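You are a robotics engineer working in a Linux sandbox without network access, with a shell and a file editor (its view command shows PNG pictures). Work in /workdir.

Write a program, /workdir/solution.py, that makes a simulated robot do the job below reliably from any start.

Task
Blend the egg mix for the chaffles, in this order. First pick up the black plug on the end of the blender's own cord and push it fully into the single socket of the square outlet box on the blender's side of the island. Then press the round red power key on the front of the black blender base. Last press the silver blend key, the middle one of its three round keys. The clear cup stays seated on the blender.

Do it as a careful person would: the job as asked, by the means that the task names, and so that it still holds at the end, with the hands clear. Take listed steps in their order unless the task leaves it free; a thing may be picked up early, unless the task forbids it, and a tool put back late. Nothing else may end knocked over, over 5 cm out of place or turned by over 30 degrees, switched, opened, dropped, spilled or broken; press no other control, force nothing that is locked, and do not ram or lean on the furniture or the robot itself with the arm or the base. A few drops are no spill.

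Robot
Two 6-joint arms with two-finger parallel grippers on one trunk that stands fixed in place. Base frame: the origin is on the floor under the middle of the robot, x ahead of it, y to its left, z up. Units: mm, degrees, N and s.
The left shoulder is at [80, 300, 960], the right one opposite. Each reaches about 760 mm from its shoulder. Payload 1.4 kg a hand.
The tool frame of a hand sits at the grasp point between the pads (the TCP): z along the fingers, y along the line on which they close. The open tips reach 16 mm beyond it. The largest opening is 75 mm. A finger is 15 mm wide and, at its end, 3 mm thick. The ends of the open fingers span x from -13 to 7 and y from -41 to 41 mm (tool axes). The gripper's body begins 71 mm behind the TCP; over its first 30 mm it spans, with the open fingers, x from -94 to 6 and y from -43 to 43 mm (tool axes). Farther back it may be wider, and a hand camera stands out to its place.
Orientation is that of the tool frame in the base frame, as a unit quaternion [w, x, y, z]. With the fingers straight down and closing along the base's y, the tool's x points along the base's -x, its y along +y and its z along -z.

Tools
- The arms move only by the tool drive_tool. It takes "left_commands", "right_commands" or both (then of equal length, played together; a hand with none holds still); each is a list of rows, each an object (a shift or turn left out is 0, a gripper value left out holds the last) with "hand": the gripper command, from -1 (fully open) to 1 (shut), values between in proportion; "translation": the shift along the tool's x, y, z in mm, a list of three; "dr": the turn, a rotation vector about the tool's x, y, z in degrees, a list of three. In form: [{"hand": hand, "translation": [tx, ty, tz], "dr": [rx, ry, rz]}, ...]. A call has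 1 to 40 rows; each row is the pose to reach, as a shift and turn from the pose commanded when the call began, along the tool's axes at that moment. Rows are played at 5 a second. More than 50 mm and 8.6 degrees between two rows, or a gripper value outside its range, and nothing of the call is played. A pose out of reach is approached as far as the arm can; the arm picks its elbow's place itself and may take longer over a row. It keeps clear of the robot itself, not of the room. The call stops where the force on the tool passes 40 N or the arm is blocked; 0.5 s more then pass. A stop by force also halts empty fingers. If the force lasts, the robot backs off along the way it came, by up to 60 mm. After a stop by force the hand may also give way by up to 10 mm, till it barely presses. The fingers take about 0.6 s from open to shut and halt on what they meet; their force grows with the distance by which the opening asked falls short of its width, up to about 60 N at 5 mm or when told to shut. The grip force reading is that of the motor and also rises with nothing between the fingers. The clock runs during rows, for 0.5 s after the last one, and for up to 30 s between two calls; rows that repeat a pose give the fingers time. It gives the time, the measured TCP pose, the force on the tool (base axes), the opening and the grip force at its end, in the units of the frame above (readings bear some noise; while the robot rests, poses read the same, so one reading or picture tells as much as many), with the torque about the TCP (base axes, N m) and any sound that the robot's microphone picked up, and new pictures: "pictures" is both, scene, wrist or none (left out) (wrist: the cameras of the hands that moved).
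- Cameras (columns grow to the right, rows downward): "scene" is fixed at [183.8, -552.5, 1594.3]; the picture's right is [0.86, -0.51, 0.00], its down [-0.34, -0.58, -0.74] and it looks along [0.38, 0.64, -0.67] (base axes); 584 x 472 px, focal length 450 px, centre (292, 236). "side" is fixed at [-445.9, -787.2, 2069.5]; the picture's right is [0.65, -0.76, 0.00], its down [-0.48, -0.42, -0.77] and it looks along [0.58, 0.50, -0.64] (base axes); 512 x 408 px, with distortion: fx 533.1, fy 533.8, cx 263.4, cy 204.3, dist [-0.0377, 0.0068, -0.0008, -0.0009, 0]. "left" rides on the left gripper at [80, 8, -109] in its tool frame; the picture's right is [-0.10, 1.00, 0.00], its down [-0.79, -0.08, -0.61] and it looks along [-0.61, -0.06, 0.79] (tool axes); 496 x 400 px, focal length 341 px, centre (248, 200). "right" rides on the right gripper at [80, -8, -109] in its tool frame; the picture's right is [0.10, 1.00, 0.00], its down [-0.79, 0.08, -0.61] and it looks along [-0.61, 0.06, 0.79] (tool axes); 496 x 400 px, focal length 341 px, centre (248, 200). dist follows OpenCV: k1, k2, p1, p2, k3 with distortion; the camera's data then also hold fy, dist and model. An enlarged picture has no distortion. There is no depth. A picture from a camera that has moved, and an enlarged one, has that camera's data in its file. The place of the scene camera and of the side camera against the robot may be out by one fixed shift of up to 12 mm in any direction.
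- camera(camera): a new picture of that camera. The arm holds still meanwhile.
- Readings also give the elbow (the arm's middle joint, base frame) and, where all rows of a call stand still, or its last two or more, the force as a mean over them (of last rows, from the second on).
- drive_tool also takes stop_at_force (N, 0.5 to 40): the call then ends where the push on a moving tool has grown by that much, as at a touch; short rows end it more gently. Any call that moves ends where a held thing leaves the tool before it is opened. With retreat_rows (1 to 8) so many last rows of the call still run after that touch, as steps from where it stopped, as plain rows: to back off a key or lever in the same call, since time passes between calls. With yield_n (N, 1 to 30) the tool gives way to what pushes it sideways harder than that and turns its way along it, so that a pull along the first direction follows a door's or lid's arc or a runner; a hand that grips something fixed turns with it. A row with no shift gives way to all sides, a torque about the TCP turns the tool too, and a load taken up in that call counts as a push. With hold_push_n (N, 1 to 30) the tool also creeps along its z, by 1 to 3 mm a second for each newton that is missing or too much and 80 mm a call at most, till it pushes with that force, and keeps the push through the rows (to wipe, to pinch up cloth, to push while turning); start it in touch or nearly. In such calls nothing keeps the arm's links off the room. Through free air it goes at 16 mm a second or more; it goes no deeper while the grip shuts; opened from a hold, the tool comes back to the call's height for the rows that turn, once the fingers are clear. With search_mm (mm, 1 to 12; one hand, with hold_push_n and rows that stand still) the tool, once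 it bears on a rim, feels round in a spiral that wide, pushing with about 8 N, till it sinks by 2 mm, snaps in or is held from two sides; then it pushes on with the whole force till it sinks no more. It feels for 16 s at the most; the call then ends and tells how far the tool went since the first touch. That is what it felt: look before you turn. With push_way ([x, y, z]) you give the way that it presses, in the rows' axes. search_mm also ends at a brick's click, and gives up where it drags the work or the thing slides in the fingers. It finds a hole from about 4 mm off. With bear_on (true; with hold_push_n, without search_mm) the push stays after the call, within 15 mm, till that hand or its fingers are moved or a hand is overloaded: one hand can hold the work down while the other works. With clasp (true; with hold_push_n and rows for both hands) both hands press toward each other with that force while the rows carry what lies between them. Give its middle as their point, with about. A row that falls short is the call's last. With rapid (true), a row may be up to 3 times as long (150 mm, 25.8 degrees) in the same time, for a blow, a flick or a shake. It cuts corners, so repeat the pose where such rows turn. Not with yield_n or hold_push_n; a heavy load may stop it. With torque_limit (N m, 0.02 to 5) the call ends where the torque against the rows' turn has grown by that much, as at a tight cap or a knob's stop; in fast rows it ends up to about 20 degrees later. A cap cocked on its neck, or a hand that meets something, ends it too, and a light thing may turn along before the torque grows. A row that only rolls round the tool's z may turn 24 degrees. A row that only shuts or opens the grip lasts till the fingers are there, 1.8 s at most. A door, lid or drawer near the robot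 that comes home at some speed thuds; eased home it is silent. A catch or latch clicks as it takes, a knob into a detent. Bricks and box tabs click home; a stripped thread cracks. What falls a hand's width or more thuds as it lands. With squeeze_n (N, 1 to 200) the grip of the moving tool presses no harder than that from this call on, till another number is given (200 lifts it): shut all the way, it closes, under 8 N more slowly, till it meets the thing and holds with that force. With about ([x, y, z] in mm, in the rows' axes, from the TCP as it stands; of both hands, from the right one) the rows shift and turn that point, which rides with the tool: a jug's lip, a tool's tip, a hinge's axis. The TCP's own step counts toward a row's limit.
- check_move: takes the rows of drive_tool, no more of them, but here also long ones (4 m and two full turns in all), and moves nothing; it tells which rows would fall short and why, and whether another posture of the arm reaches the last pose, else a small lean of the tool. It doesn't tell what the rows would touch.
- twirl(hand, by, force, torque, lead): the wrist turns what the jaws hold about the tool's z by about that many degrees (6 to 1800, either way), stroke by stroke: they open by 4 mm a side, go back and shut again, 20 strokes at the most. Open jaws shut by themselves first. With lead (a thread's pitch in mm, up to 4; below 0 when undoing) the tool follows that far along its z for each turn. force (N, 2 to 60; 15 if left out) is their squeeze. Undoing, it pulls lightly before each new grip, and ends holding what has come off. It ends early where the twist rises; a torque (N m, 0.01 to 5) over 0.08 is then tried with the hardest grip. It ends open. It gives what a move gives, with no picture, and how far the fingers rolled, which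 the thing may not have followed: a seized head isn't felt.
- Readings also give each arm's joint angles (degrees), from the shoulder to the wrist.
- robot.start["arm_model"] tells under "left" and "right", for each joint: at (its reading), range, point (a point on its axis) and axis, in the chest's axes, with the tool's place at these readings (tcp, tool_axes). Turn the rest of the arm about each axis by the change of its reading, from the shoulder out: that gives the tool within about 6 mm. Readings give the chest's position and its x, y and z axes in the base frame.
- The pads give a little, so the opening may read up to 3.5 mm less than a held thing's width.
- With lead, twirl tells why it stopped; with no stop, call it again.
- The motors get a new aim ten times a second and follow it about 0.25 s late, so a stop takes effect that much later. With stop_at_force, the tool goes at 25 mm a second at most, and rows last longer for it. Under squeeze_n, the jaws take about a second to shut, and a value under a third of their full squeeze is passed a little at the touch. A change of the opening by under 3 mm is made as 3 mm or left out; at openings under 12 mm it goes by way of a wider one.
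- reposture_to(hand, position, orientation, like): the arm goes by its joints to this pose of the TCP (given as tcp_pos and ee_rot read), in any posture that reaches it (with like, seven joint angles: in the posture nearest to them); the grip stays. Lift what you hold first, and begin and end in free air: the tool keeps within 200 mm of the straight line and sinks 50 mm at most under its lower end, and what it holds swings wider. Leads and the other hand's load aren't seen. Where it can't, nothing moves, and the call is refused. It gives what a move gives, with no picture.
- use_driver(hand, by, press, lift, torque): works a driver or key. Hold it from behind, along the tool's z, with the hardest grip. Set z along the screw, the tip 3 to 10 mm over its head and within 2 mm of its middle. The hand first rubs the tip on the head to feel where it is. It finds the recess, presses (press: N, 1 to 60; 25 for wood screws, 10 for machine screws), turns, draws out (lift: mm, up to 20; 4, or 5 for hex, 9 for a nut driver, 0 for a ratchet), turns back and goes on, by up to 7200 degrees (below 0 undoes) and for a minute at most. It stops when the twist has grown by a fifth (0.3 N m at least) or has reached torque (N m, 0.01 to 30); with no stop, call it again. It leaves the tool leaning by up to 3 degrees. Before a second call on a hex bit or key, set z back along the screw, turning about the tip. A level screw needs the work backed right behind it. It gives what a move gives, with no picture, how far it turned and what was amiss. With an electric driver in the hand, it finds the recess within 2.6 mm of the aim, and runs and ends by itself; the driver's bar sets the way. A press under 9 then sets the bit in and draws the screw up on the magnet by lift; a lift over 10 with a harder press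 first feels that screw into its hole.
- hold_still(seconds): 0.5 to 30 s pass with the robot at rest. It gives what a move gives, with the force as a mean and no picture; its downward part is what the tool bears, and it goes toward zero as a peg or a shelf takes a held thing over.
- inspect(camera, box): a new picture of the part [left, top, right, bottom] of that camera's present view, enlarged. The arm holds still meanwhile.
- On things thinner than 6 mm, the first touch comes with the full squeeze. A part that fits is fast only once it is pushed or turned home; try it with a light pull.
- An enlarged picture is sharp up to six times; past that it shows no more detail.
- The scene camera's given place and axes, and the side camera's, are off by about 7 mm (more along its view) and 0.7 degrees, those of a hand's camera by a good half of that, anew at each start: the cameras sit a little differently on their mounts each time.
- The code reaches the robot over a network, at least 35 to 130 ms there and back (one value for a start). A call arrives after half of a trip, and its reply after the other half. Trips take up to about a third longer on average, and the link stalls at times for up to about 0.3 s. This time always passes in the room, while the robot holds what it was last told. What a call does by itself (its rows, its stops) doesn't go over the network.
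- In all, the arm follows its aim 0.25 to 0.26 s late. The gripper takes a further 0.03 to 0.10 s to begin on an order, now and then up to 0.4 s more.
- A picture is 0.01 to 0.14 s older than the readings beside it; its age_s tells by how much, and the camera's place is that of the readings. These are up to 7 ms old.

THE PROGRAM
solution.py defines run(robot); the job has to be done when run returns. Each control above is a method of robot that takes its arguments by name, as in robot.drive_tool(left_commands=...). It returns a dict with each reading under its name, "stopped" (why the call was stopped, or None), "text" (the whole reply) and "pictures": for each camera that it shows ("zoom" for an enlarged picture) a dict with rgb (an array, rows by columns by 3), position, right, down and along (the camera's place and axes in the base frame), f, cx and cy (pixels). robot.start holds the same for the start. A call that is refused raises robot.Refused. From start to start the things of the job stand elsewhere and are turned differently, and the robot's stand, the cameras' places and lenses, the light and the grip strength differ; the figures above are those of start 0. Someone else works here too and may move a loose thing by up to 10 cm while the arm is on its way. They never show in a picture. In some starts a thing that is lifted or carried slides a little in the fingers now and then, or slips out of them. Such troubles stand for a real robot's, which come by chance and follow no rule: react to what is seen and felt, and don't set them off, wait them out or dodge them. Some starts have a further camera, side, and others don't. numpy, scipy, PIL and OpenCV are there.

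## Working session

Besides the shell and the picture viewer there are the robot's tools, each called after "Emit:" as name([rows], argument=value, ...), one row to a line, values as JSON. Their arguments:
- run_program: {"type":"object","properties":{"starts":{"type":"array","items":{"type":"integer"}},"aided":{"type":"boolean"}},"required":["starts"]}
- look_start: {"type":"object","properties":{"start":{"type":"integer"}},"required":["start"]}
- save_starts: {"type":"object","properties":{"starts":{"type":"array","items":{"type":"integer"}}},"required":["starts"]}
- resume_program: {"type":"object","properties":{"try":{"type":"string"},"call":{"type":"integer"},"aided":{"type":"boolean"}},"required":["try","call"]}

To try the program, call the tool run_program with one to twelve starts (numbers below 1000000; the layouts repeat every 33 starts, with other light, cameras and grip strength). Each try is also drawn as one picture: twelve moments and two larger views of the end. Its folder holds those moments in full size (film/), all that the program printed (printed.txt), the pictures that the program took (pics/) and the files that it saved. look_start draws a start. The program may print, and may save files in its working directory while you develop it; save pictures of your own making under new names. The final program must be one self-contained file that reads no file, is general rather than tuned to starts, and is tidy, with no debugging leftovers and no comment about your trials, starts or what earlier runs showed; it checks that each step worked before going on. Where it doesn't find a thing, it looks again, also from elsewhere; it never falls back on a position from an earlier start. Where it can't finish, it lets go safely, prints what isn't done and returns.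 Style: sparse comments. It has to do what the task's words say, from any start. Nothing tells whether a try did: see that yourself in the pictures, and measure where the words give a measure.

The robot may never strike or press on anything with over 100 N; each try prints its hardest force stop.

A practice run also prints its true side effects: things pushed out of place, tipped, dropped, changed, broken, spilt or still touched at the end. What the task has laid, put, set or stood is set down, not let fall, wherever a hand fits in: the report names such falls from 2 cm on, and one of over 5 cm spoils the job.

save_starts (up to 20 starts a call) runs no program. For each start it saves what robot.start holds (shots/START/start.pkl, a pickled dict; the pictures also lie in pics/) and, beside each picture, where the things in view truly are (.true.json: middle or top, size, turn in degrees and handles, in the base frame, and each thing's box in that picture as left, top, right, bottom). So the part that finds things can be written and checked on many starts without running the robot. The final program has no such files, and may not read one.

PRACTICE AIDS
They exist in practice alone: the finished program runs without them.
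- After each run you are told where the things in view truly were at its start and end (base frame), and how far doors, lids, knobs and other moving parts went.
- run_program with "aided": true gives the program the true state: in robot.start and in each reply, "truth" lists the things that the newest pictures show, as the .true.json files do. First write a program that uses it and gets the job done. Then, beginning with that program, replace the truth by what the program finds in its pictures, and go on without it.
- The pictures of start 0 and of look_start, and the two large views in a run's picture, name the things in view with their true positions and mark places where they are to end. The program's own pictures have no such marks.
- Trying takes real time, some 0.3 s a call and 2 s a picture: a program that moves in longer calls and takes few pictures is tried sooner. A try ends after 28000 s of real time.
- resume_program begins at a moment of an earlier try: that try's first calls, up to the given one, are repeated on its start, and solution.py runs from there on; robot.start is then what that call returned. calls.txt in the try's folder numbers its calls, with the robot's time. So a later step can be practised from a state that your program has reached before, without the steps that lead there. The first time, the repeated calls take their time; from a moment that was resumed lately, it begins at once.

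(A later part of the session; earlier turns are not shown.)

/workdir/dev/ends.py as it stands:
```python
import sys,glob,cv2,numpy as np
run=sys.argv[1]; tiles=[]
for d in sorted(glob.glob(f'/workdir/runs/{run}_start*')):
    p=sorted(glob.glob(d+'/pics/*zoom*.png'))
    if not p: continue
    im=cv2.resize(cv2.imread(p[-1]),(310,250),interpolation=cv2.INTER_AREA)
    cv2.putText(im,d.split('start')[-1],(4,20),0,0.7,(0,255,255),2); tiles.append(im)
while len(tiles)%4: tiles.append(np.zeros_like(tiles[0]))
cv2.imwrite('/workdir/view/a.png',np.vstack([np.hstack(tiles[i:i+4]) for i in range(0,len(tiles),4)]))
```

Emit:
run_program(starts=[455,456,457,458,459,460,461,462,475,508,541,479])

```text
start 455: the program ran to its end; ended at 144 s after 83 calls; force stops 0; side effects: none; picture: runs/063_start455/film.png
truly, at the start (base frame, mm): blender plug middle [581.0, -32.0, 947.0], turned -154.0 degrees; socket middle [624.0, 278.0, 948.0], turned 135.0 degrees; power key middle [655.0, -122.0, 1016.0], slid to -0.0 (shut 0.0, open 2.0); blend key middle [682.0, -145.0, 1016.0], slid to -0.0 (shut 0.0, open 2.0); blender cord middle [647.0, 61.0, 936.0]; pulse key middle [710.0, -169.0, 1016.0], slid to -0.0 (shut 0.0, open 2.0); measuring jug middle [747.0, 351.0, 986.0], turned 135.0 degrees; blender base middle [740.0, -74.0, 1020.0], turned 139.0 degrees
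truly, at the end (base frame, mm): blender plug middle [624.0, 278.0, 974.0], turned 135.0 degrees; socket middle [624.0, 278.0, 948.0], turned 135.0 degrees; power key middle [655.0, -122.0, 1016.0], slid to -0.0 (shut 0.0, open 2.0); blend key middle [682.0, -145.0, 1016.0], slid to -0.0 (shut 0.0, open 2.0); pulse key middle [710.0, -169.0, 1016.0], slid to -0.0 (shut 0.0, open 2.0); blender cord middle [702.0, 145.0, 943.0]; measuring jug middle [747.0, 351.0, 986.0], turned 135.0 degrees; blender lid middle [756.0, -60.0, 1107.0], turned 139.0 degrees; blender base middle [740.0, -74.0, 1020.0], turned 139.0 degrees; blender cup middle [756.0, -60.0, 1195.0], turned 139.0 degrees
truly, parts that move: power key slides from 0 (shut) to 2 (open) mm: -0 at the start, -0 to -0 on the way, -0 at the end; blend key slides from 0 (shut) to 2 (open) mm: -0 at the start, -0 to -0 on the way, -0 at the end; pulse key slides from 0 (shut) to 2 (open) mm: -0 at the start, -0 to -0 on the way, -0 at the end

start 456: the program ran to its end; ended at 129 s after 76 calls; force stops 1, the hardest at 40 N; side effects: none; picture: runs/063_start456/film.png
truly, at the start (base frame, mm): blender plug middle [481.0, 32.0, 947.0], turned 96.0 degrees; socket middle [554.0, 349.0, 948.0], turned 135.0 degrees; power key middle [585.0, -51.0, 1016.0], slid to -0.0 (shut 0.0, open 2.0); blend key middle [612.0, -75.0, 1016.0], slid to -0.0 (shut 0.0, open 2.0); blender cord middle [552.0, 109.0, 938.0]; pulse key middle [639.0, -98.0, 1016.0], slid to -0.0 (shut 0.0, open 2.0); measuring jug middle [677.0, 422.0, 986.0], turned 135.0 degrees; blender base middle [669.0, -3.0, 1020.0], turned 139.0 degrees
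truly, at the end (base frame, mm): blender plug middle [554.0, 349.0, 974.0], turned 135.0 degrees; socket middle [554.0, 349.0, 948.0], turned 135.0 degrees; power key middle [585.0, -51.0, 1016.0], slid to -0.0 (shut 0.0, open 2.0); blend key middle [612.0, -75.0, 1016.0], slid to -0.0 (shut 0.0, open 2.0); blender cord middle [570.0, 226.0, 952.0]; pulse key middle [639.0, -98.0, 1016.0], slid to -0.0 (shut 0.0, open 2.0); measuring jug middle [677.0, 422.0, 986.0], turned 135.0 degrees; blender lid middle [686.0, 10.0, 1107.0], turned 139.0 degrees; blender cup middle [686.0, 10.0, 1195.0], turned 139.0 degrees; blender base middle [669.0, -3.0, 1020.0], turned 139.0 degrees
truly, parts that move: power key slides from 0 (shut) to 2 (open) mm: -0 at the start, -0 to -0 on the way, -0 at the end; blend key slides from 0 (shut) to 2 (open) mm: -0 at the start, -0 to -0 on the way, -0 at the end; pulse key slides from 0 (shut) to 2 (open) mm: -0 at the start, -0 to -0 on the way, -0 at the end

start 457: the program ran to its end; ended at 265 s after 144 calls; force stops 0; side effects: none; picture: runs/063_start457/film.png
truly, at the start (base frame, mm): blender plug middle [569.0, 7.0, 930.0], turned -109.0 degrees; socket middle [660.0, 313.0, 948.0], turned 135.0 degrees; power key middle [691.0, -86.0, 1016.0], slid to -0.0 (shut 0.0, open 2.0); blend key middle [718.0, -110.0, 1016.0], slid to -0.0 (shut 0.0, open 2.0); blender cord middle [631.0, 98.0, 890.0]; pulse key middle [745.0, -134.0, 1016.0], slid to -0.0 (shut 0.0, open 2.0); measuring jug middle [783.0, 387.0, 986.0], turned 135.0 degrees
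truly, at the end (base frame, mm): blender plug middle [660.0, 313.0, 974.0], turned 135.0 degrees; socket middle [660.0, 313.0, 948.0], turned 135.0 degrees; power key middle [691.0, -86.0, 1016.0], slid to -0.0 (shut 0.0, open 2.0); blend key middle [718.0, -110.0, 1016.0], slid to -0.0 (shut 0.0, open 2.0); blender cord middle [726.0, 191.0, 946.0]; pulse key middle [745.0, -134.0, 1016.0], slid to -0.0 (shut 0.0, open 2.0); measuring jug middle [783.0, 387.0, 986.0], turned 135.0 degrees
truly, parts that move: power key slides from 0 (shut) to 2 (open) mm: -0 at the start, -0 to -0 on the way, -0 at the end; blend key slides from 0 (shut) to 2 (open) mm: -0 at the start, -0 to -0 on the way, -0 at the end; pulse key slides from 0 (shut) to 2 (open) mm: -0 at the start, -0 to -0 on the way, -0 at the end

start 458: the program ran to its end; ended at 137 s after 79 calls; force stops 0; side effects: none; picture: runs/063_start458/film.png
truly, at the start (base frame, mm): blender plug middle [588.0, 89.0, 947.0], turned 104.0 degrees; socket middle [589.0, 313.0, 948.0], turned 135.0 degrees; power key middle [620.0, -86.0, 1016.0], slid to -0.0 (shut 0.0, open 2.0); blend key middle [647.0, -110.0, 1016.0], slid to -0.0 (shut 0.0, open 2.0); blender cord middle [660.0, 104.0, 935.0]; measuring jug middle [712.0, 387.0, 986.0], turned 135.0 degrees; pulse key middle [674.0, -134.0, 1016.0], slid to -0.0 (shut 0.0, open 2.0); blender base middle [704.0, -38.0, 1020.0], turned 139.0 degrees
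truly, at the end (base frame, mm): blender plug middle [589.0, 313.0, 974.0], turned 135.0 degrees; socket middle [589.0, 313.0, 948.0], turned 135.0 degrees; power key middle [620.0, -86.0, 1016.0], slid to -0.0 (shut 0.0, open 2.0); blend key middle [647.0, -110.0, 1016.0], slid to -0.0 (shut 0.0, open 2.0); pulse key middle [674.0, -134.0, 1016.0], slid to -0.0 (shut 0.0, open 2.0); blender cord middle [661.0, 188.0, 944.0]; measuring jug middle [712.0, 387.0, 986.0], turned 135.0 degrees; blender base middle [704.0, -38.0, 1020.0], turned 139.0 degrees; blender lid middle [721.0, -25.0, 1107.0], turned 139.0 degrees; blender cup middle [721.0, -25.0, 1195.0], turned 139.0 degrees
truly, parts that move: power key slides from 0 (shut) to 2 (open) mm: -0 at the start, -0 to -0 on the way, -0 at the end; blend key slides from 0 (shut) to 2 (open) mm: -0 at the start, -0 to -0 on the way, -0 at the end; pulse key slides from 0 (shut) to 2 (open) mm: -0 at the start, -0 to -0 on the way, -0 at the end

start 459: the program ran to its end; ended at 128 s after 73 calls; force stops 0; side effects: none; picture: runs/063_start459/film.png
truly, at the start (base frame, mm): blender plug middle [640.0, 146.0, 947.0], turned 62.0 degrees; socket middle [589.0, 313.0, 948.0], turned 135.0 degrees; power key middle [620.0, -86.0, 1016.0], slid to -0.0 (shut 0.0, open 2.0); blend key middle [647.0, -110.0, 1016.0], slid to -0.0 (shut 0.0, open 2.0); blender cord middle [684.0, 120.0, 936.0]; measuring jug middle [712.0, 387.0, 986.0], turned 135.0 degrees; pulse key middle [674.0, -134.0, 1016.0], slid to -0.0 (shut 0.0, open 2.0); blender base middle [704.0, -38.0, 1020.0], turned 139.0 degrees
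truly, at the end (base frame, mm): blender plug middle [589.0, 313.0, 974.0], turned 135.0 degrees; socket middle [589.0, 313.0, 948.0], turned 135.0 degrees; power key middle [620.0, -86.0, 1016.0], slid to -0.0 (shut 0.0, open 2.0); blend key middle [647.0, -110.0, 1016.0], slid to -0.0 (shut 0.0, open 2.0); blender cord middle [634.0, 198.0, 947.0]; pulse key middle [674.0, -134.0, 1016.0], slid to -0.0 (shut 0.0, open 2.0); measuring jug middle [712.0, 387.0, 986.0], turned 135.0 degrees; blender lid middle [721.0, -25.0, 1107.0], turned 139.0 degrees; blender base middle [704.0, -38.0, 1020.0], turned 139.0 degrees; blender cup middle [721.0, -25.0, 1195.0], turned 139.0 degrees
truly, parts that move: power key slides from 0 (shut) to 2 (open) mm: -0 at the start, -0 to -0 on the way, -0 at the end; blend key slides from 0 (shut) to 2 (open) mm: -0 at the start, -0 to -0 on the way, -0 at the end; pulse key slides from 0 (shut) to 2 (open) mm: -0 at the start, -0 to -0 on the way, -0 at the end

start 460: the program ran to its end; ended at 143 s after 79 calls; force stops 0; side effects: none; picture: runs/063_start460/film.png
truly, at the start (base frame, mm): blender plug middle [600.0, 103.0, 947.0], turned -131.0 degrees; socket middle [589.0, 313.0, 948.0], turned 135.0 degrees; power key middle [620.0, -86.0, 1016.0], slid to -0.0 (shut 0.0, open 2.0); blend key middle [647.0, -110.0, 1016.0], slid to -0.0 (shut 0.0, open 2.0); blender cord middle [671.0, 127.0, 937.0]; measuring jug middle [712.0, 387.0, 986.0], turned 135.0 degrees; pulse key middle [674.0, -134.0, 1016.0], slid to -0.0 (shut 0.0, open 2.0); blender base middle [704.0, -38.0, 1020.0], turned 139.0 degrees
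truly, at the end (base frame, mm): blender plug middle [589.0, 313.0, 974.0], turned 135.0 degrees; socket middle [589.0, 313.0, 948.0], turned 135.0 degrees; power key middle [620.0, -86.0, 1016.0], slid to -0.0 (shut 0.0, open 2.0); blend key middle [647.0, -110.0, 1016.0], slid to -0.0 (shut 0.0, open 2.0); pulse key middle [674.0, -134.0, 1016.0], slid to -0.0 (shut 0.0, open 2.0); blender cord middle [669.0, 188.0, 945.0]; measuring jug middle [712.0, 387.0, 986.0], turned 135.0 degrees; blender base middle [704.0, -38.0, 1020.0], turned 139.0 degrees; blender lid middle [721.0, -25.0, 1107.0], turned 139.0 degrees; blender cup middle [721.0, -25.0, 1195.0], turned 139.0 degrees
truly, parts that move: power key slides from 0 (shut) to 2 (open) mm: -0 at the start, -0 to -0 on the way, -0 at the end; blend key slides from 0 (shut) to 2 (open) mm: -0 at the start, -0 to -0 on the way, -0 at the end; pulse key slides from 0 (shut) to 2 (open) mm: -0 at the start, -0 to -0 on the way, -0 at the end

start 461: the program ran to its end; ended at 143 s after 80 calls; force stops 1, the hardest at 40 N; side effects: none; picture: runs/063_start461/film.png
truly, at the start (base frame, mm): blender plug middle [572.0, 9.0, 947.0], turned -135.0 degrees; socket middle [589.0, 313.0, 948.0], turned 135.0 degrees; power key middle [620.0, -86.0, 1016.0], slid to -0.0 (shut 0.0, open 2.0); blend key middle [647.0, -110.0, 1016.0], slid to -0.0 (shut 0.0, open 2.0); blender cord middle [627.0, 100.0, 937.0]; measuring jug middle [712.0, 387.0, 986.0], turned 135.0 degrees; pulse key middle [674.0, -134.0, 1016.0], slid to -0.0 (shut 0.0, open 2.0); blender base middle [704.0, -38.0, 1020.0], turned 139.0 degrees
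truly, at the end (base frame, mm): blender plug middle [589.0, 313.0, 974.0], turned 135.0 degrees; socket middle [589.0, 313.0, 948.0], turned 135.0 degrees; power key middle [620.0, -86.0, 1016.0], slid to -0.0 (shut 0.0, open 2.0); blend key middle [647.0, -110.0, 1016.0], slid to -0.0 (shut 0.0, open 2.0); blender cord middle [668.0, 181.0, 944.0]; pulse key middle [674.0, -134.0, 1016.0], slid to -0.0 (shut 0.0, open 2.0); measuring jug middle [712.0, 387.0, 986.0], turned 135.0 degrees; blender lid middle [721.0, -25.0, 1107.0], turned 139.0 degrees; blender base middle [704.0, -38.0, 1020.0], turned 139.0 degrees
truly, parts that move: power key slides from 0 (shut) to 2 (open) mm: -0 at the start, -0 to -0 on the way, -0 at the end; blend key slides from 0 (shut) to 2 (open) mm: -0 at the start, -0 to -0 on the way, -0 at the end; pulse key slides from 0 (shut) to 2 (open) mm: -0 at the start, -0 to -0 on the way, -0 at the end

start 462: the program ran to its end; ended at 266 s after 159 calls; force stops 0; side effects: none; picture: runs/063_start462/film.png
truly, at the start (base frame, mm): blender plug middle [582.0, 13.0, 947.0], turned -12.0 degrees; socket middle [589.0, 243.0, 948.0], turned 135.0 degrees; power key middle [620.0, -157.0, 1016.0], slid to -0.0 (shut 0.0, open 2.0); blend key middle [647.0, -181.0, 1016.0], slid to -0.0 (shut 0.0, open 2.0); blender cord middle [589.0, 67.0, 933.0]; pulse key middle [674.0, -204.0, 1016.0], slid to -0.0 (shut 0.0, open 2.0); measuring jug middle [712.0, 316.0, 986.0], turned 135.0 degrees; blender base middle [704.0, -109.0, 1020.0], turned 139.0 degrees; blender lid middle [721.0, -96.0, 1107.0], turned 139.0 degrees
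truly, at the end (base frame, mm): blender plug middle [589.0, 243.0, 974.0], turned 135.0 degrees; socket middle [589.0, 243.0, 948.0], turned 135.0 degrees; power key middle [620.0, -157.0, 1016.0], slid to -0.0 (shut 0.0, open 2.0); blend key middle [647.0, -181.0, 1016.0], slid to -0.0 (shut 0.0, open 2.0); pulse key middle [674.0, -204.0, 1016.0], slid to -0.0 (shut 0.0, open 2.0); measuring jug middle [712.0, 316.0, 986.0], turned 135.0 degrees; blender cord middle [673.0, 118.0, 945.0]; blender lid middle [721.0, -96.0, 1107.0], turned 139.0 degrees; blender base middle [704.0, -109.0, 1020.0], turned 139.0 degrees; blender cup middle [721.0, -96.0, 1195.0], turned 139.0 degrees
truly, parts that move: power key slides from 0 (shut) to 2 (open) mm: -0 at the start, -0 to -0 on the way, -0 at the end; blend key slides from 0 (shut) to 2 (open) mm: -0 at the start, -0 to -0 on the way, -0 at the end; pulse key slides from 0 (shut) to 2 (open) mm: -0 at the start, -0 to -0 on the way, -0 at the end

start 475: the program ran to its end; ended at 276 s after 164 calls; force stops 0; side effects: none; picture: runs/063_start475/film.png
truly, at the start (base frame, mm): blender plug middle [669.0, 80.0, 947.0], turned -31.0 degrees; socket middle [660.0, 313.0, 948.0], turned 135.0 degrees; power key middle [691.0, -86.0, 1016.0], slid to -0.0 (shut 0.0, open 2.0); blend key middle [718.0, -110.0, 1016.0], slid to -0.0 (shut 0.0, open 2.0); blender cord middle [685.0, 137.0, 936.0]; pulse key middle [745.0, -134.0, 1016.0], slid to -0.0 (shut 0.0, open 2.0); measuring jug middle [783.0, 387.0, 986.0], turned 135.0 degrees
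truly, at the end (base frame, mm): blender plug middle [660.0, 313.0, 974.0], turned 135.0 degrees; socket middle [660.0, 313.0, 948.0], turned 135.0 degrees; power key middle [691.0, -86.0, 1016.0], slid to -0.0 (shut 0.0, open 2.0); blend key middle [718.0, -110.0, 1016.0], slid to -0.0 (shut 0.0, open 2.0); pulse key middle [745.0, -134.0, 1016.0], slid to -0.0 (shut 0.0, open 2.0); blender cord middle [744.0, 188.0, 945.0]; measuring jug middle [783.0, 387.0, 986.0], turned 135.0 degrees
truly, parts that move: power key slides from 0 (shut) to 2 (open) mm: -0 at the start, -0 to -0 on the way, -0 at the end; blend key slides from 0 (shut) to 2 (open) mm: -0 at the start, -0 to -0 on the way, -0 at the end; pulse key slides from 0 (shut) to 2 (open) mm: -0 at the start, -0 to -0 on the way, -0 at the end

start 508: the program ran to its end; ended at 263 s after 157 calls; force stops 0; side effects: none; picture: runs/063_start508/film.png
truly, at the start (base frame, mm): blender plug middle [669.0, 80.0, 947.0], turned -31.0 degrees; socket middle [660.0, 313.0, 948.0], turned 135.0 degrees; power key middle [691.0, -86.0, 1016.0], slid to -0.0 (shut 0.0, open 2.0); blend key middle [718.0, -110.0, 1016.0], slid to -0.0 (shut 0.0, open 2.0); blender cord middle [685.0, 137.0, 936.0]; pulse key middle [745.0, -134.0, 1016.0], slid to -0.0 (shut 0.0, open 2.0); measuring jug middle [783.0, 387.0, 986.0], turned 135.0 degrees
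truly, at the end (base frame, mm): blender plug middle [660.0, 313.0, 974.0], turned 135.0 degrees; socket middle [660.0, 313.0, 948.0], turned 135.0 degrees; power key middle [691.0, -86.0, 1016.0], slid to -0.0 (shut 0.0, open 2.0); blend key middle [718.0, -110.0, 1016.0], slid to -0.0 (shut 0.0, open 2.0); pulse key middle [745.0, -134.0, 1016.0], slid to -0.0 (shut 0.0, open 2.0); blender cord middle [745.0, 187.0, 946.0]; measuring jug middle [783.0, 387.0, 986.0], turned 135.0 degrees
truly, parts that move: power key slides from 0 (shut) to 2 (open) mm: -0 at the start, -0 to -0 on the way, -0 at the end; blend key slides from 0 (shut) to 2 (open) mm: -0 at the start, -0 to -0 on the way, -0 at the end; pulse key slides from 0 (shut) to 2 (open) mm: -0 at the start, -0 to -0 on the way, -0 at the end

start 541: the program ran to its end; ended at 289 s after 172 calls; force stops 0; side effects: none; picture: runs/063_start541/film.png
truly, at the start (base frame, mm): blender plug middle [669.0, 80.0, 947.0], turned -31.0 degrees; socket middle [660.0, 313.0, 948.0], turned 135.0 degrees; power key middle [691.0, -86.0, 1016.0], slid to -0.0 (shut 0.0, open 2.0); blend key middle [718.0, -110.0, 1016.0], slid to -0.0 (shut 0.0, open 2.0); blender cord middle [685.0, 137.0, 936.0]; pulse key middle [745.0, -134.0, 1016.0], slid to -0.0 (shut 0.0, open 2.0); measuring jug middle [783.0, 387.0, 986.0], turned 135.0 degrees
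truly, at the end (base frame, mm): blender plug middle [660.0, 314.0, 974.0], turned 135.0 degrees; socket middle [660.0, 313.0, 948.0], turned 135.0 degrees; power key middle [691.0, -86.0, 1016.0], slid to -0.0 (shut 0.0, open 2.0); blend key middle [718.0, -110.0, 1016.0], slid to -0.0 (shut 0.0, open 2.0); pulse key middle [745.0, -134.0, 1016.0], slid to -0.0 (shut 0.0, open 2.0); blender cord middle [747.0, 191.0, 952.0]; measuring jug middle [783.0, 387.0, 986.0], turned 135.0 degrees
truly, parts that move: power key slides from 0 (shut) to 2 (open) mm: -0 at the start, -0 to -0 on the way, -0 at the end; blend key slides from 0 (shut) to 2 (open) mm: -0 at the start, -0 to -0 on the way, -0 at the end; pulse key slides from 0 (shut) to 2 (open) mm: -0 at the start, -0 to -0 on the way, -0 at the end

start 479: the program ran to its end; ended at 333 s after 182 calls; force stops 0; side effects: none; picture: runs/063_start479/film.png
truly, at the start (base frame, mm): blender plug middle [640.0, 163.0, 928.0], turned 53.0 degrees; socket middle [624.0, 349.0, 948.0], turned 135.0 degrees; power key middle [655.0, -51.0, 1016.0], slid to -0.0 (shut 0.0, open 2.0); blend key middle [682.0, -75.0, 1016.0], slid to -0.0 (shut 0.0, open 2.0); blender cord middle [688.0, 162.0, 931.0]; measuring jug middle [747.0, 422.0, 986.0], turned 135.0 degrees; pulse key middle [710.0, -98.0, 1016.0], slid to -0.0 (shut 0.0, open 2.0)
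truly, at the end (base frame, mm): blender plug middle [624.0, 349.0, 974.0], turned 135.0 degrees; socket middle [624.0, 349.0, 948.0], turned 135.0 degrees; power key middle [655.0, -51.0, 1016.0], slid to -0.0 (shut 0.0, open 2.0); blend key middle [682.0, -75.0, 1016.0], slid to -0.0 (shut 0.0, open 2.0); blender cord middle [659.0, 230.0, 955.0]; pulse key middle [710.0, -98.0, 1016.0], slid to -0.0 (shut 0.0, open 2.0); measuring jug middle [747.0, 422.0, 986.0], turned 135.0 degrees
truly, parts that move: power key slides from 0 (shut) to 2 (open) mm: -0 at the start, -0 to -0 on the way, -0 at the end; blend key slides from 0 (shut) to 2 (open) mm: -0 at the start, -0 to -0 on the way, -0 at the end; pulse key slides from 0 (shut) to 2 (open) mm: -0 at the start, -0 to -0 on the way, -0 at the end
```

```bash
cd /workdir; cat runs/063_start*/printed.txt | wc -c; python dev/ends.py 063; ls runs/063_start479/pics | head -8; ls runs/063_start479/pics | wc -l; cat runs/063_start479/pics/$(ls runs/063_start479/pics | grep json | sed -n 9p) | tr -d ' \n'; cmp solution.py runs/063_start479/solution.py && echo same
```

```text
0
000_left.json
000_left.png
000_right.json
000_right.png
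000_scene.json
000_scene.png
000_side.json
000_side.png
172
{"position":[374.8,235.2,1121.6],"right":[0.5606,0.8273,0.0358],"down":[0.2802,-0.2302,0.9319],"along":[0.7793,-0.5124,-0.3608],"f":570.3,"cx":224.6,"cy":331.4,"age_s":0.026}same
```

View /workdir/view/a.png

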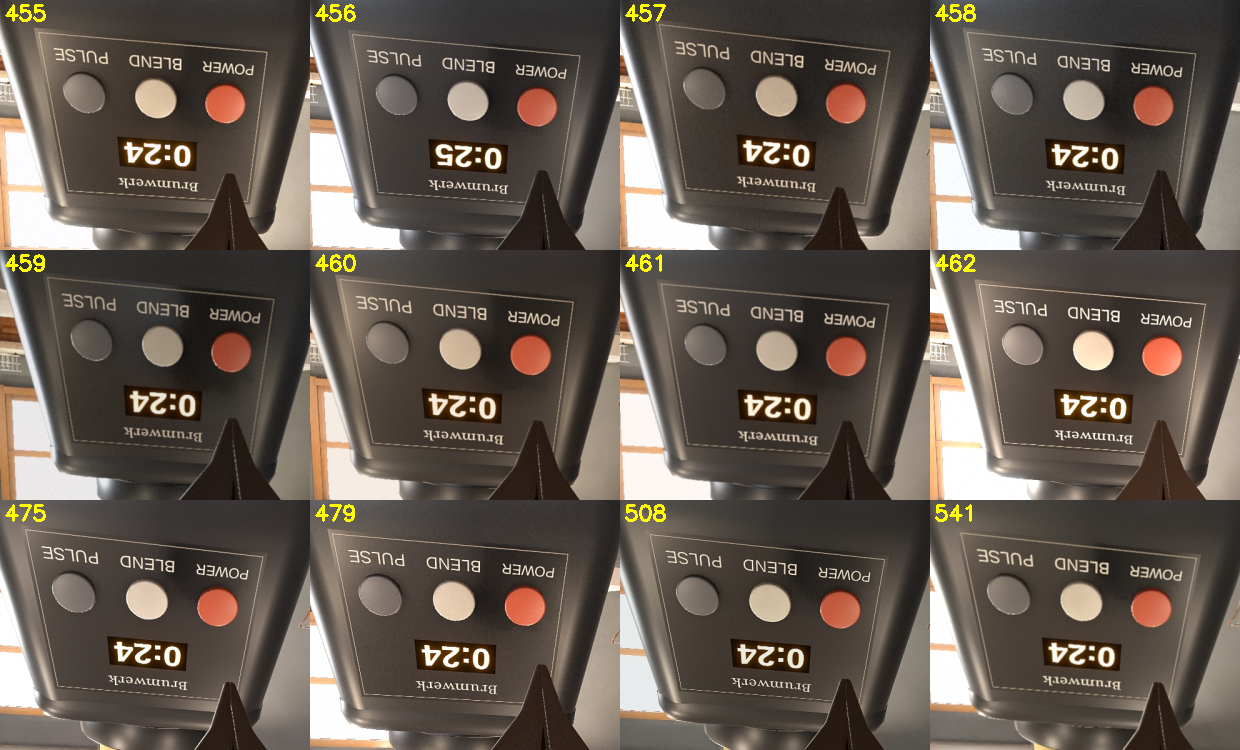

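```bash
cd /workdir; python - <<'EOF'
import glob,re
for d in sorted(glob.glob('runs/06[013]_start*')):
    L=[l.split() for l in open(d+'/calls.txt')]
    s=''.join('i' if l[3]=='inspect' else 'c' if l[3]=='camera' else 'd' for l in L)
    eps=[(L[m.start()][0],round(float(L[m.start()][1]))) for m in re.finditer(r'i{4,}',s)]
    late=[e for e in eps if e[1]>40]
    if late: print(d[5:],eps,L[-1][1])
EOF
```

```text
061_start446 [('11', 19), ('21', 38), ('31', 55)] 253.1
063_start479 [('11', 19), ('21', 44), ('31', 67), ('56', 120)] 333.3
```

```bash
cd /workdir; sed -n 36,62p runs/063_start479/calls.txt | tr '\n' ';'; echo; ls runs/063_start479/pics | grep png | sed -n 14,40p | tr '\n' ' '; cat dev/pp.py
```

```text
36 76.8 s inspect;37 83.0 s inspect;38 83.1 s inspect;39 90.8 s drive_tool;40 94.1 s drive_tool;41 94.2 s inspect;42 97.3 s drive_tool;43 97.4 s inspect;44 100.0 s drive_tool;45 100.1 s inspect;46 100.8 s inspect;47 103.7 s drive_tool;48 104.8 s drive_tool;49 106.0 s drive_tool;50 106.2 s inspect;51 108.7 s drive_tool;52 111.3 s drive_tool;53 112.5 s drive_tool;54 115.9 s drive_tool;55 119.7 s drive_tool;56 119.8 s inspect;57 121.8 s inspect;58 123.7 s inspect;59 123.8 s inspect;60 127.1 s inspect;61 127.2 s inspect;62 130.5 s inspect;
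020_zoom.png 021_zoom.png 023_zoom.png 027_zoom.png 028_zoom.png 030_zoom.png 031_zoom.png 032_zoom.png 034_zoom.png 035_zoom.png 036_zoom.png 040_zoom.png 041_zoom.png 043_zoom.png 044_zoom.png 045_zoom.png 047_zoom.png 048_zoom.png 050_zoom.png 054_zoom.png 057_zoom.png 059_zoom.png 060_zoom.png 065_zoom.png 073_zoom.png 074_zoom.png 075_zoom.png import sys,glob,cv2,numpy as np
d=sys.argv[1]; a,b=int(sys.argv[2]),int(sys.argv[3]); k=float(sys.argv[4]) if len(sys.argv)>4 else .75
P=[p for p in sorted(glob.glob(f'/workdir/runs/{d}/pics/*.png')) if a<=int(p.split('/')[-1].split('_')[0])<=b]
tiles=[]
for p in P:
    im=cv2.imread(p)[::-1,::-1]; im=(255*(im/255.)**.7).astype(np.uint8); im=cv2.resize(im,(int(496*k),int(400*k)),interpolation=cv2.INTER_AREA)
    cv2.putText(im,p.split('/')[-1][:3],(4,20),0,0.7,(0,255,255),2); tiles.append(im)
c=int(1860/(496*k))
while len(tiles)%c: tiles.append(np.zeros_like(tiles[0]))
cv2.imwrite('/workdir/view/a.png',np.vstack([np.hstack(tiles[i:i+c]) for i in range(0,len(tiles),c)]))
```

```bash
cd /workdir; python dev/pp.py 063_start479 18 36 .55
```

```text
(no output)
```

View /workdir/view/a.png

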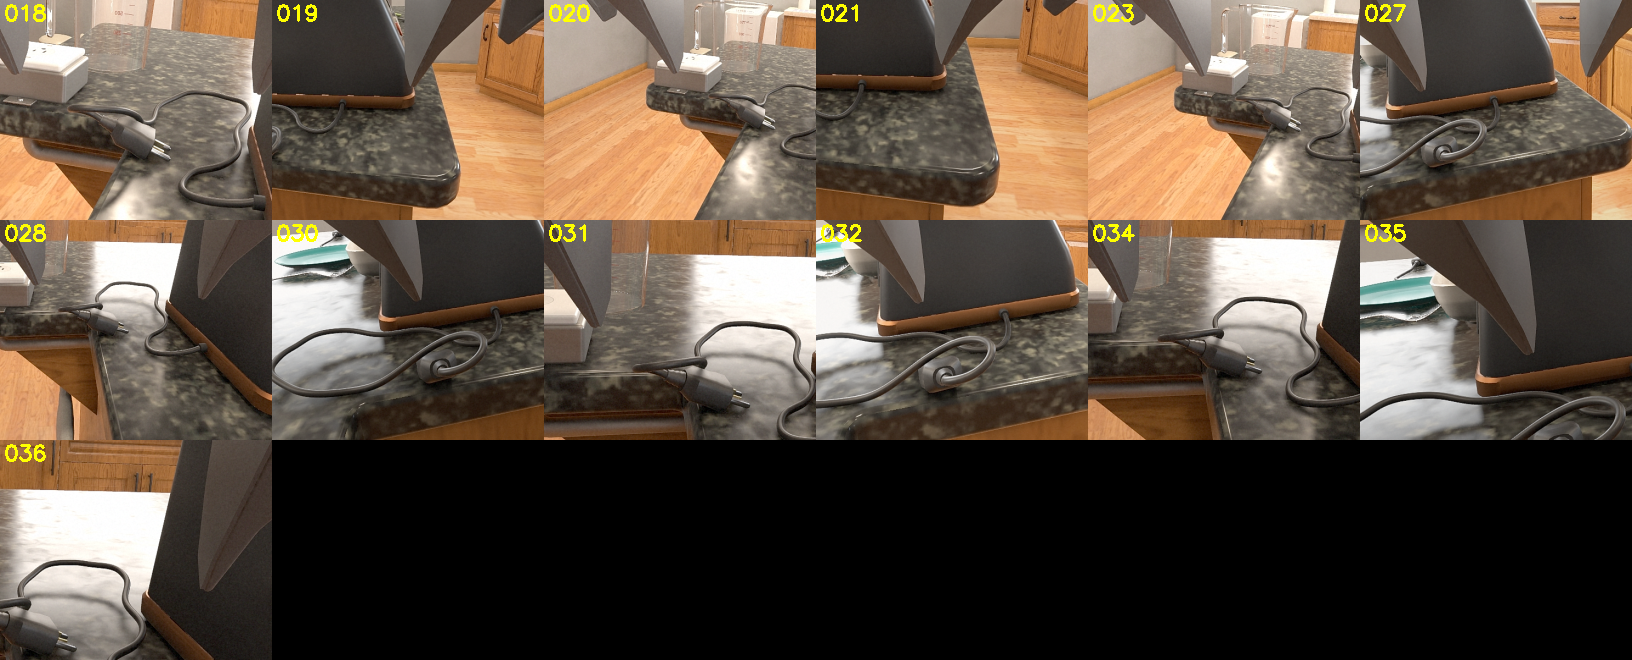

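```bash
cd /workdir; python dev/pp.py 063_start479 39 60 .55
```

```text
(no output)
```

View /workdir/view/a.png

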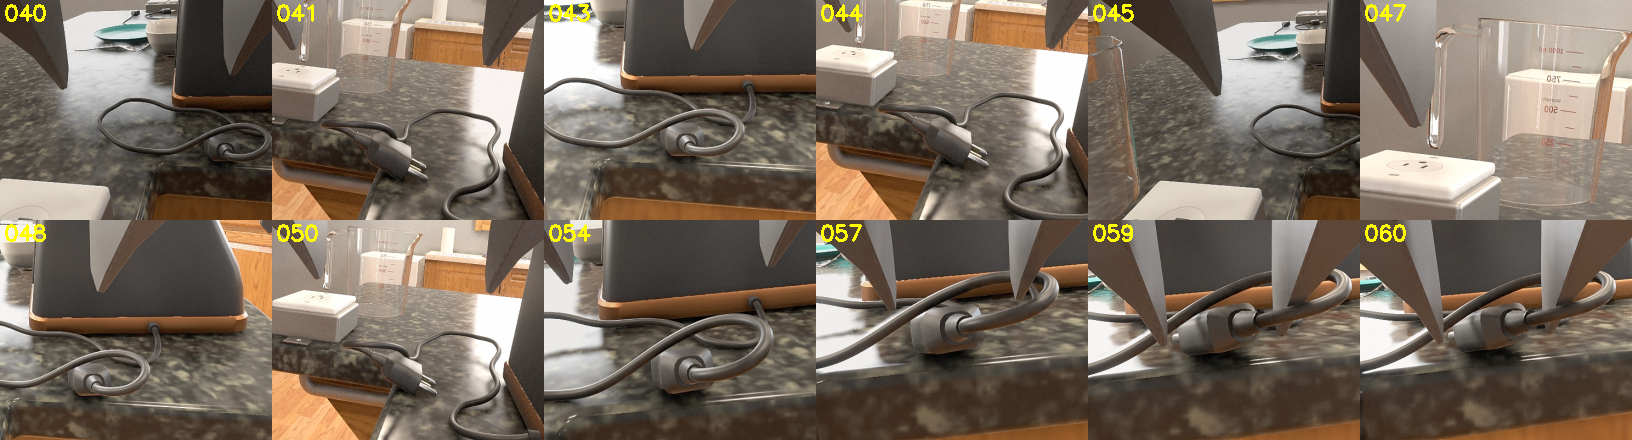

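```bash
cd /workdir; python dev/pp.py 063_start479 65 80 .55; sed -n '/^import/,/^$/p' solution.py | head -20; head -12 solution.py; grep -c "#" solution.py; grep -n "#" solution.py | grep -iv "# ---" | cut -c1-150
```

```text
import collections
import functools
import itertools

import cv2
import numpy as np
from numpy.lib.stride_tricks import sliding_window_view
from numpy.linalg import inv, norm
from scipy.spatial import ConvexHull
from scipy.spatial.transform import Rotation

"""Plug the blender in, then press its power key and its blend key."""
import collections
import functools
import itertools

import cv2
import numpy as np
from numpy.lib.stride_tricks import sliding_window_view
from numpy.linalg import inv, norm
from scipy.spatial import ConvexHull
from scipy.spatial.transform import Rotation

39
237:        # The level of noise and texture that an edge has to stand out from.
574:OUTLET = Shape([loft((-45, 56, 56, 8), (8, 56, 56, 8))])      # the socket's box, with room to spare
576:PLATE_HEIGHT, KEY_HEIGHT = 45, 103        # above the worktop
579:DARK, READY, RUNNING = range(3)       # what the display shows
581:PIN_TIPS, WAIST, NECK = -19 * Z, 19 * Z, 44 * Z       # in the plug's frame
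589:STIFFNESS = np.array([80, 80, 80, 10, 10, 10.0])     # N m per radian
591:LEAST_BEND = 27       # of the elbow, which is straight at 14 degrees
623:        self.error = np.zeros(6)    # the shift and turn from the reading to the true pose
624:        self.held = None            # the plug's pose in this hand
688:        centre = hand + roll * ((knuckle - hand) @ roll)      # where the last two axes cross
767:            # After a stop, or short of a pose out of reach, the next rows count from where the arm has got to.
776:        # The links trail their motors: after a brisk move the hand comes to rest later than its readings do.
961:BEST_SLANT, SLANTS = 58, (44, 72)     # between fingers and pins, for a hold from which the plug can be seated
963:STAND_OFF = pose([35, 0, -62])        # back along the camera's line of sight
1023:        self.cord = np.zeros((0, 3))            # points of the cord in the frame of the resting plug
1091:        # A hold that is not fit for the socket costs one hand-over, or two if the cord is much twisted.
1138:            # The cord should leave away from the right hand, and bend down or toward the blender.
1202:        self.doubtful = False       # whether the left hand's hold has failed at the socket
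1207:    # Getting about
1227:    # Finding
1292:        # A cord that comes back round the plug shows which way it is twisted.
1331:    # Holding the plug
1339:            # A camera tells the distance least well, so that is averaged over the looks.
1419:        # A plug that hangs by its cord swings as the hand turns, so each new plan keeps closer to the last.
1464:    # Plugging in
1578:            # What a camera tells least well is the distance along its line of sight.
1584:                # Pins that catch in the mouths of the slots slip in when the plug is wiggled.
1609:            # Starting again from where the joints stand takes out the sideways strain that jams the pins.
1636:        # The cord may be caught under the plug; a new hold frees it.
1677:    # The keys
1721:        # A sudden push or release makes the soft arm bounce on the key, which then switches twice.
```

View /workdir/view/a.png

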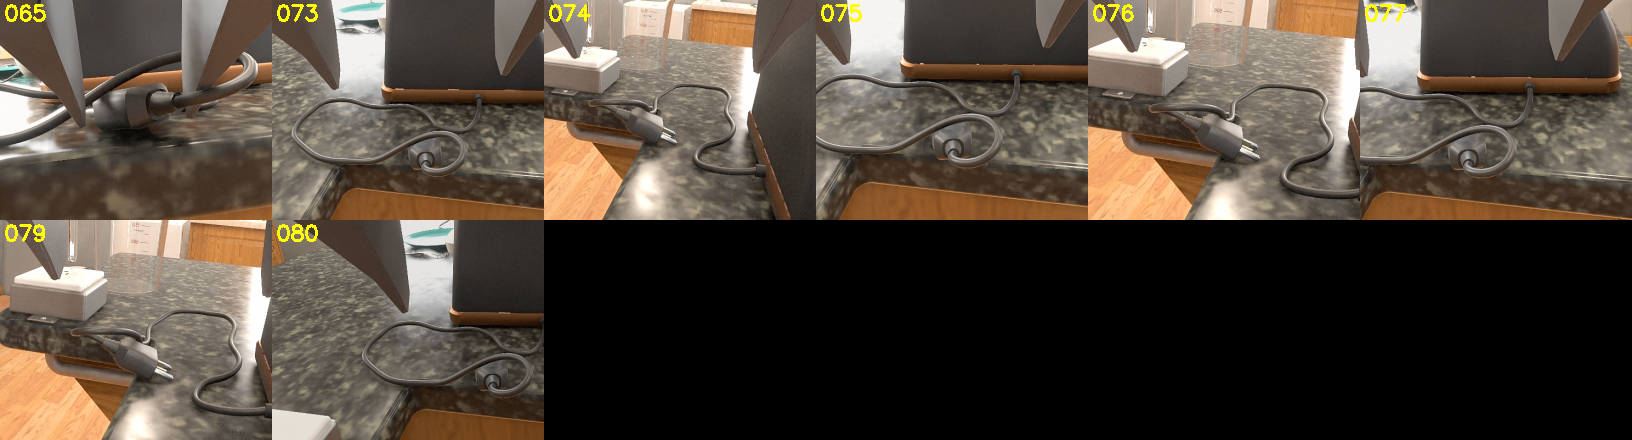

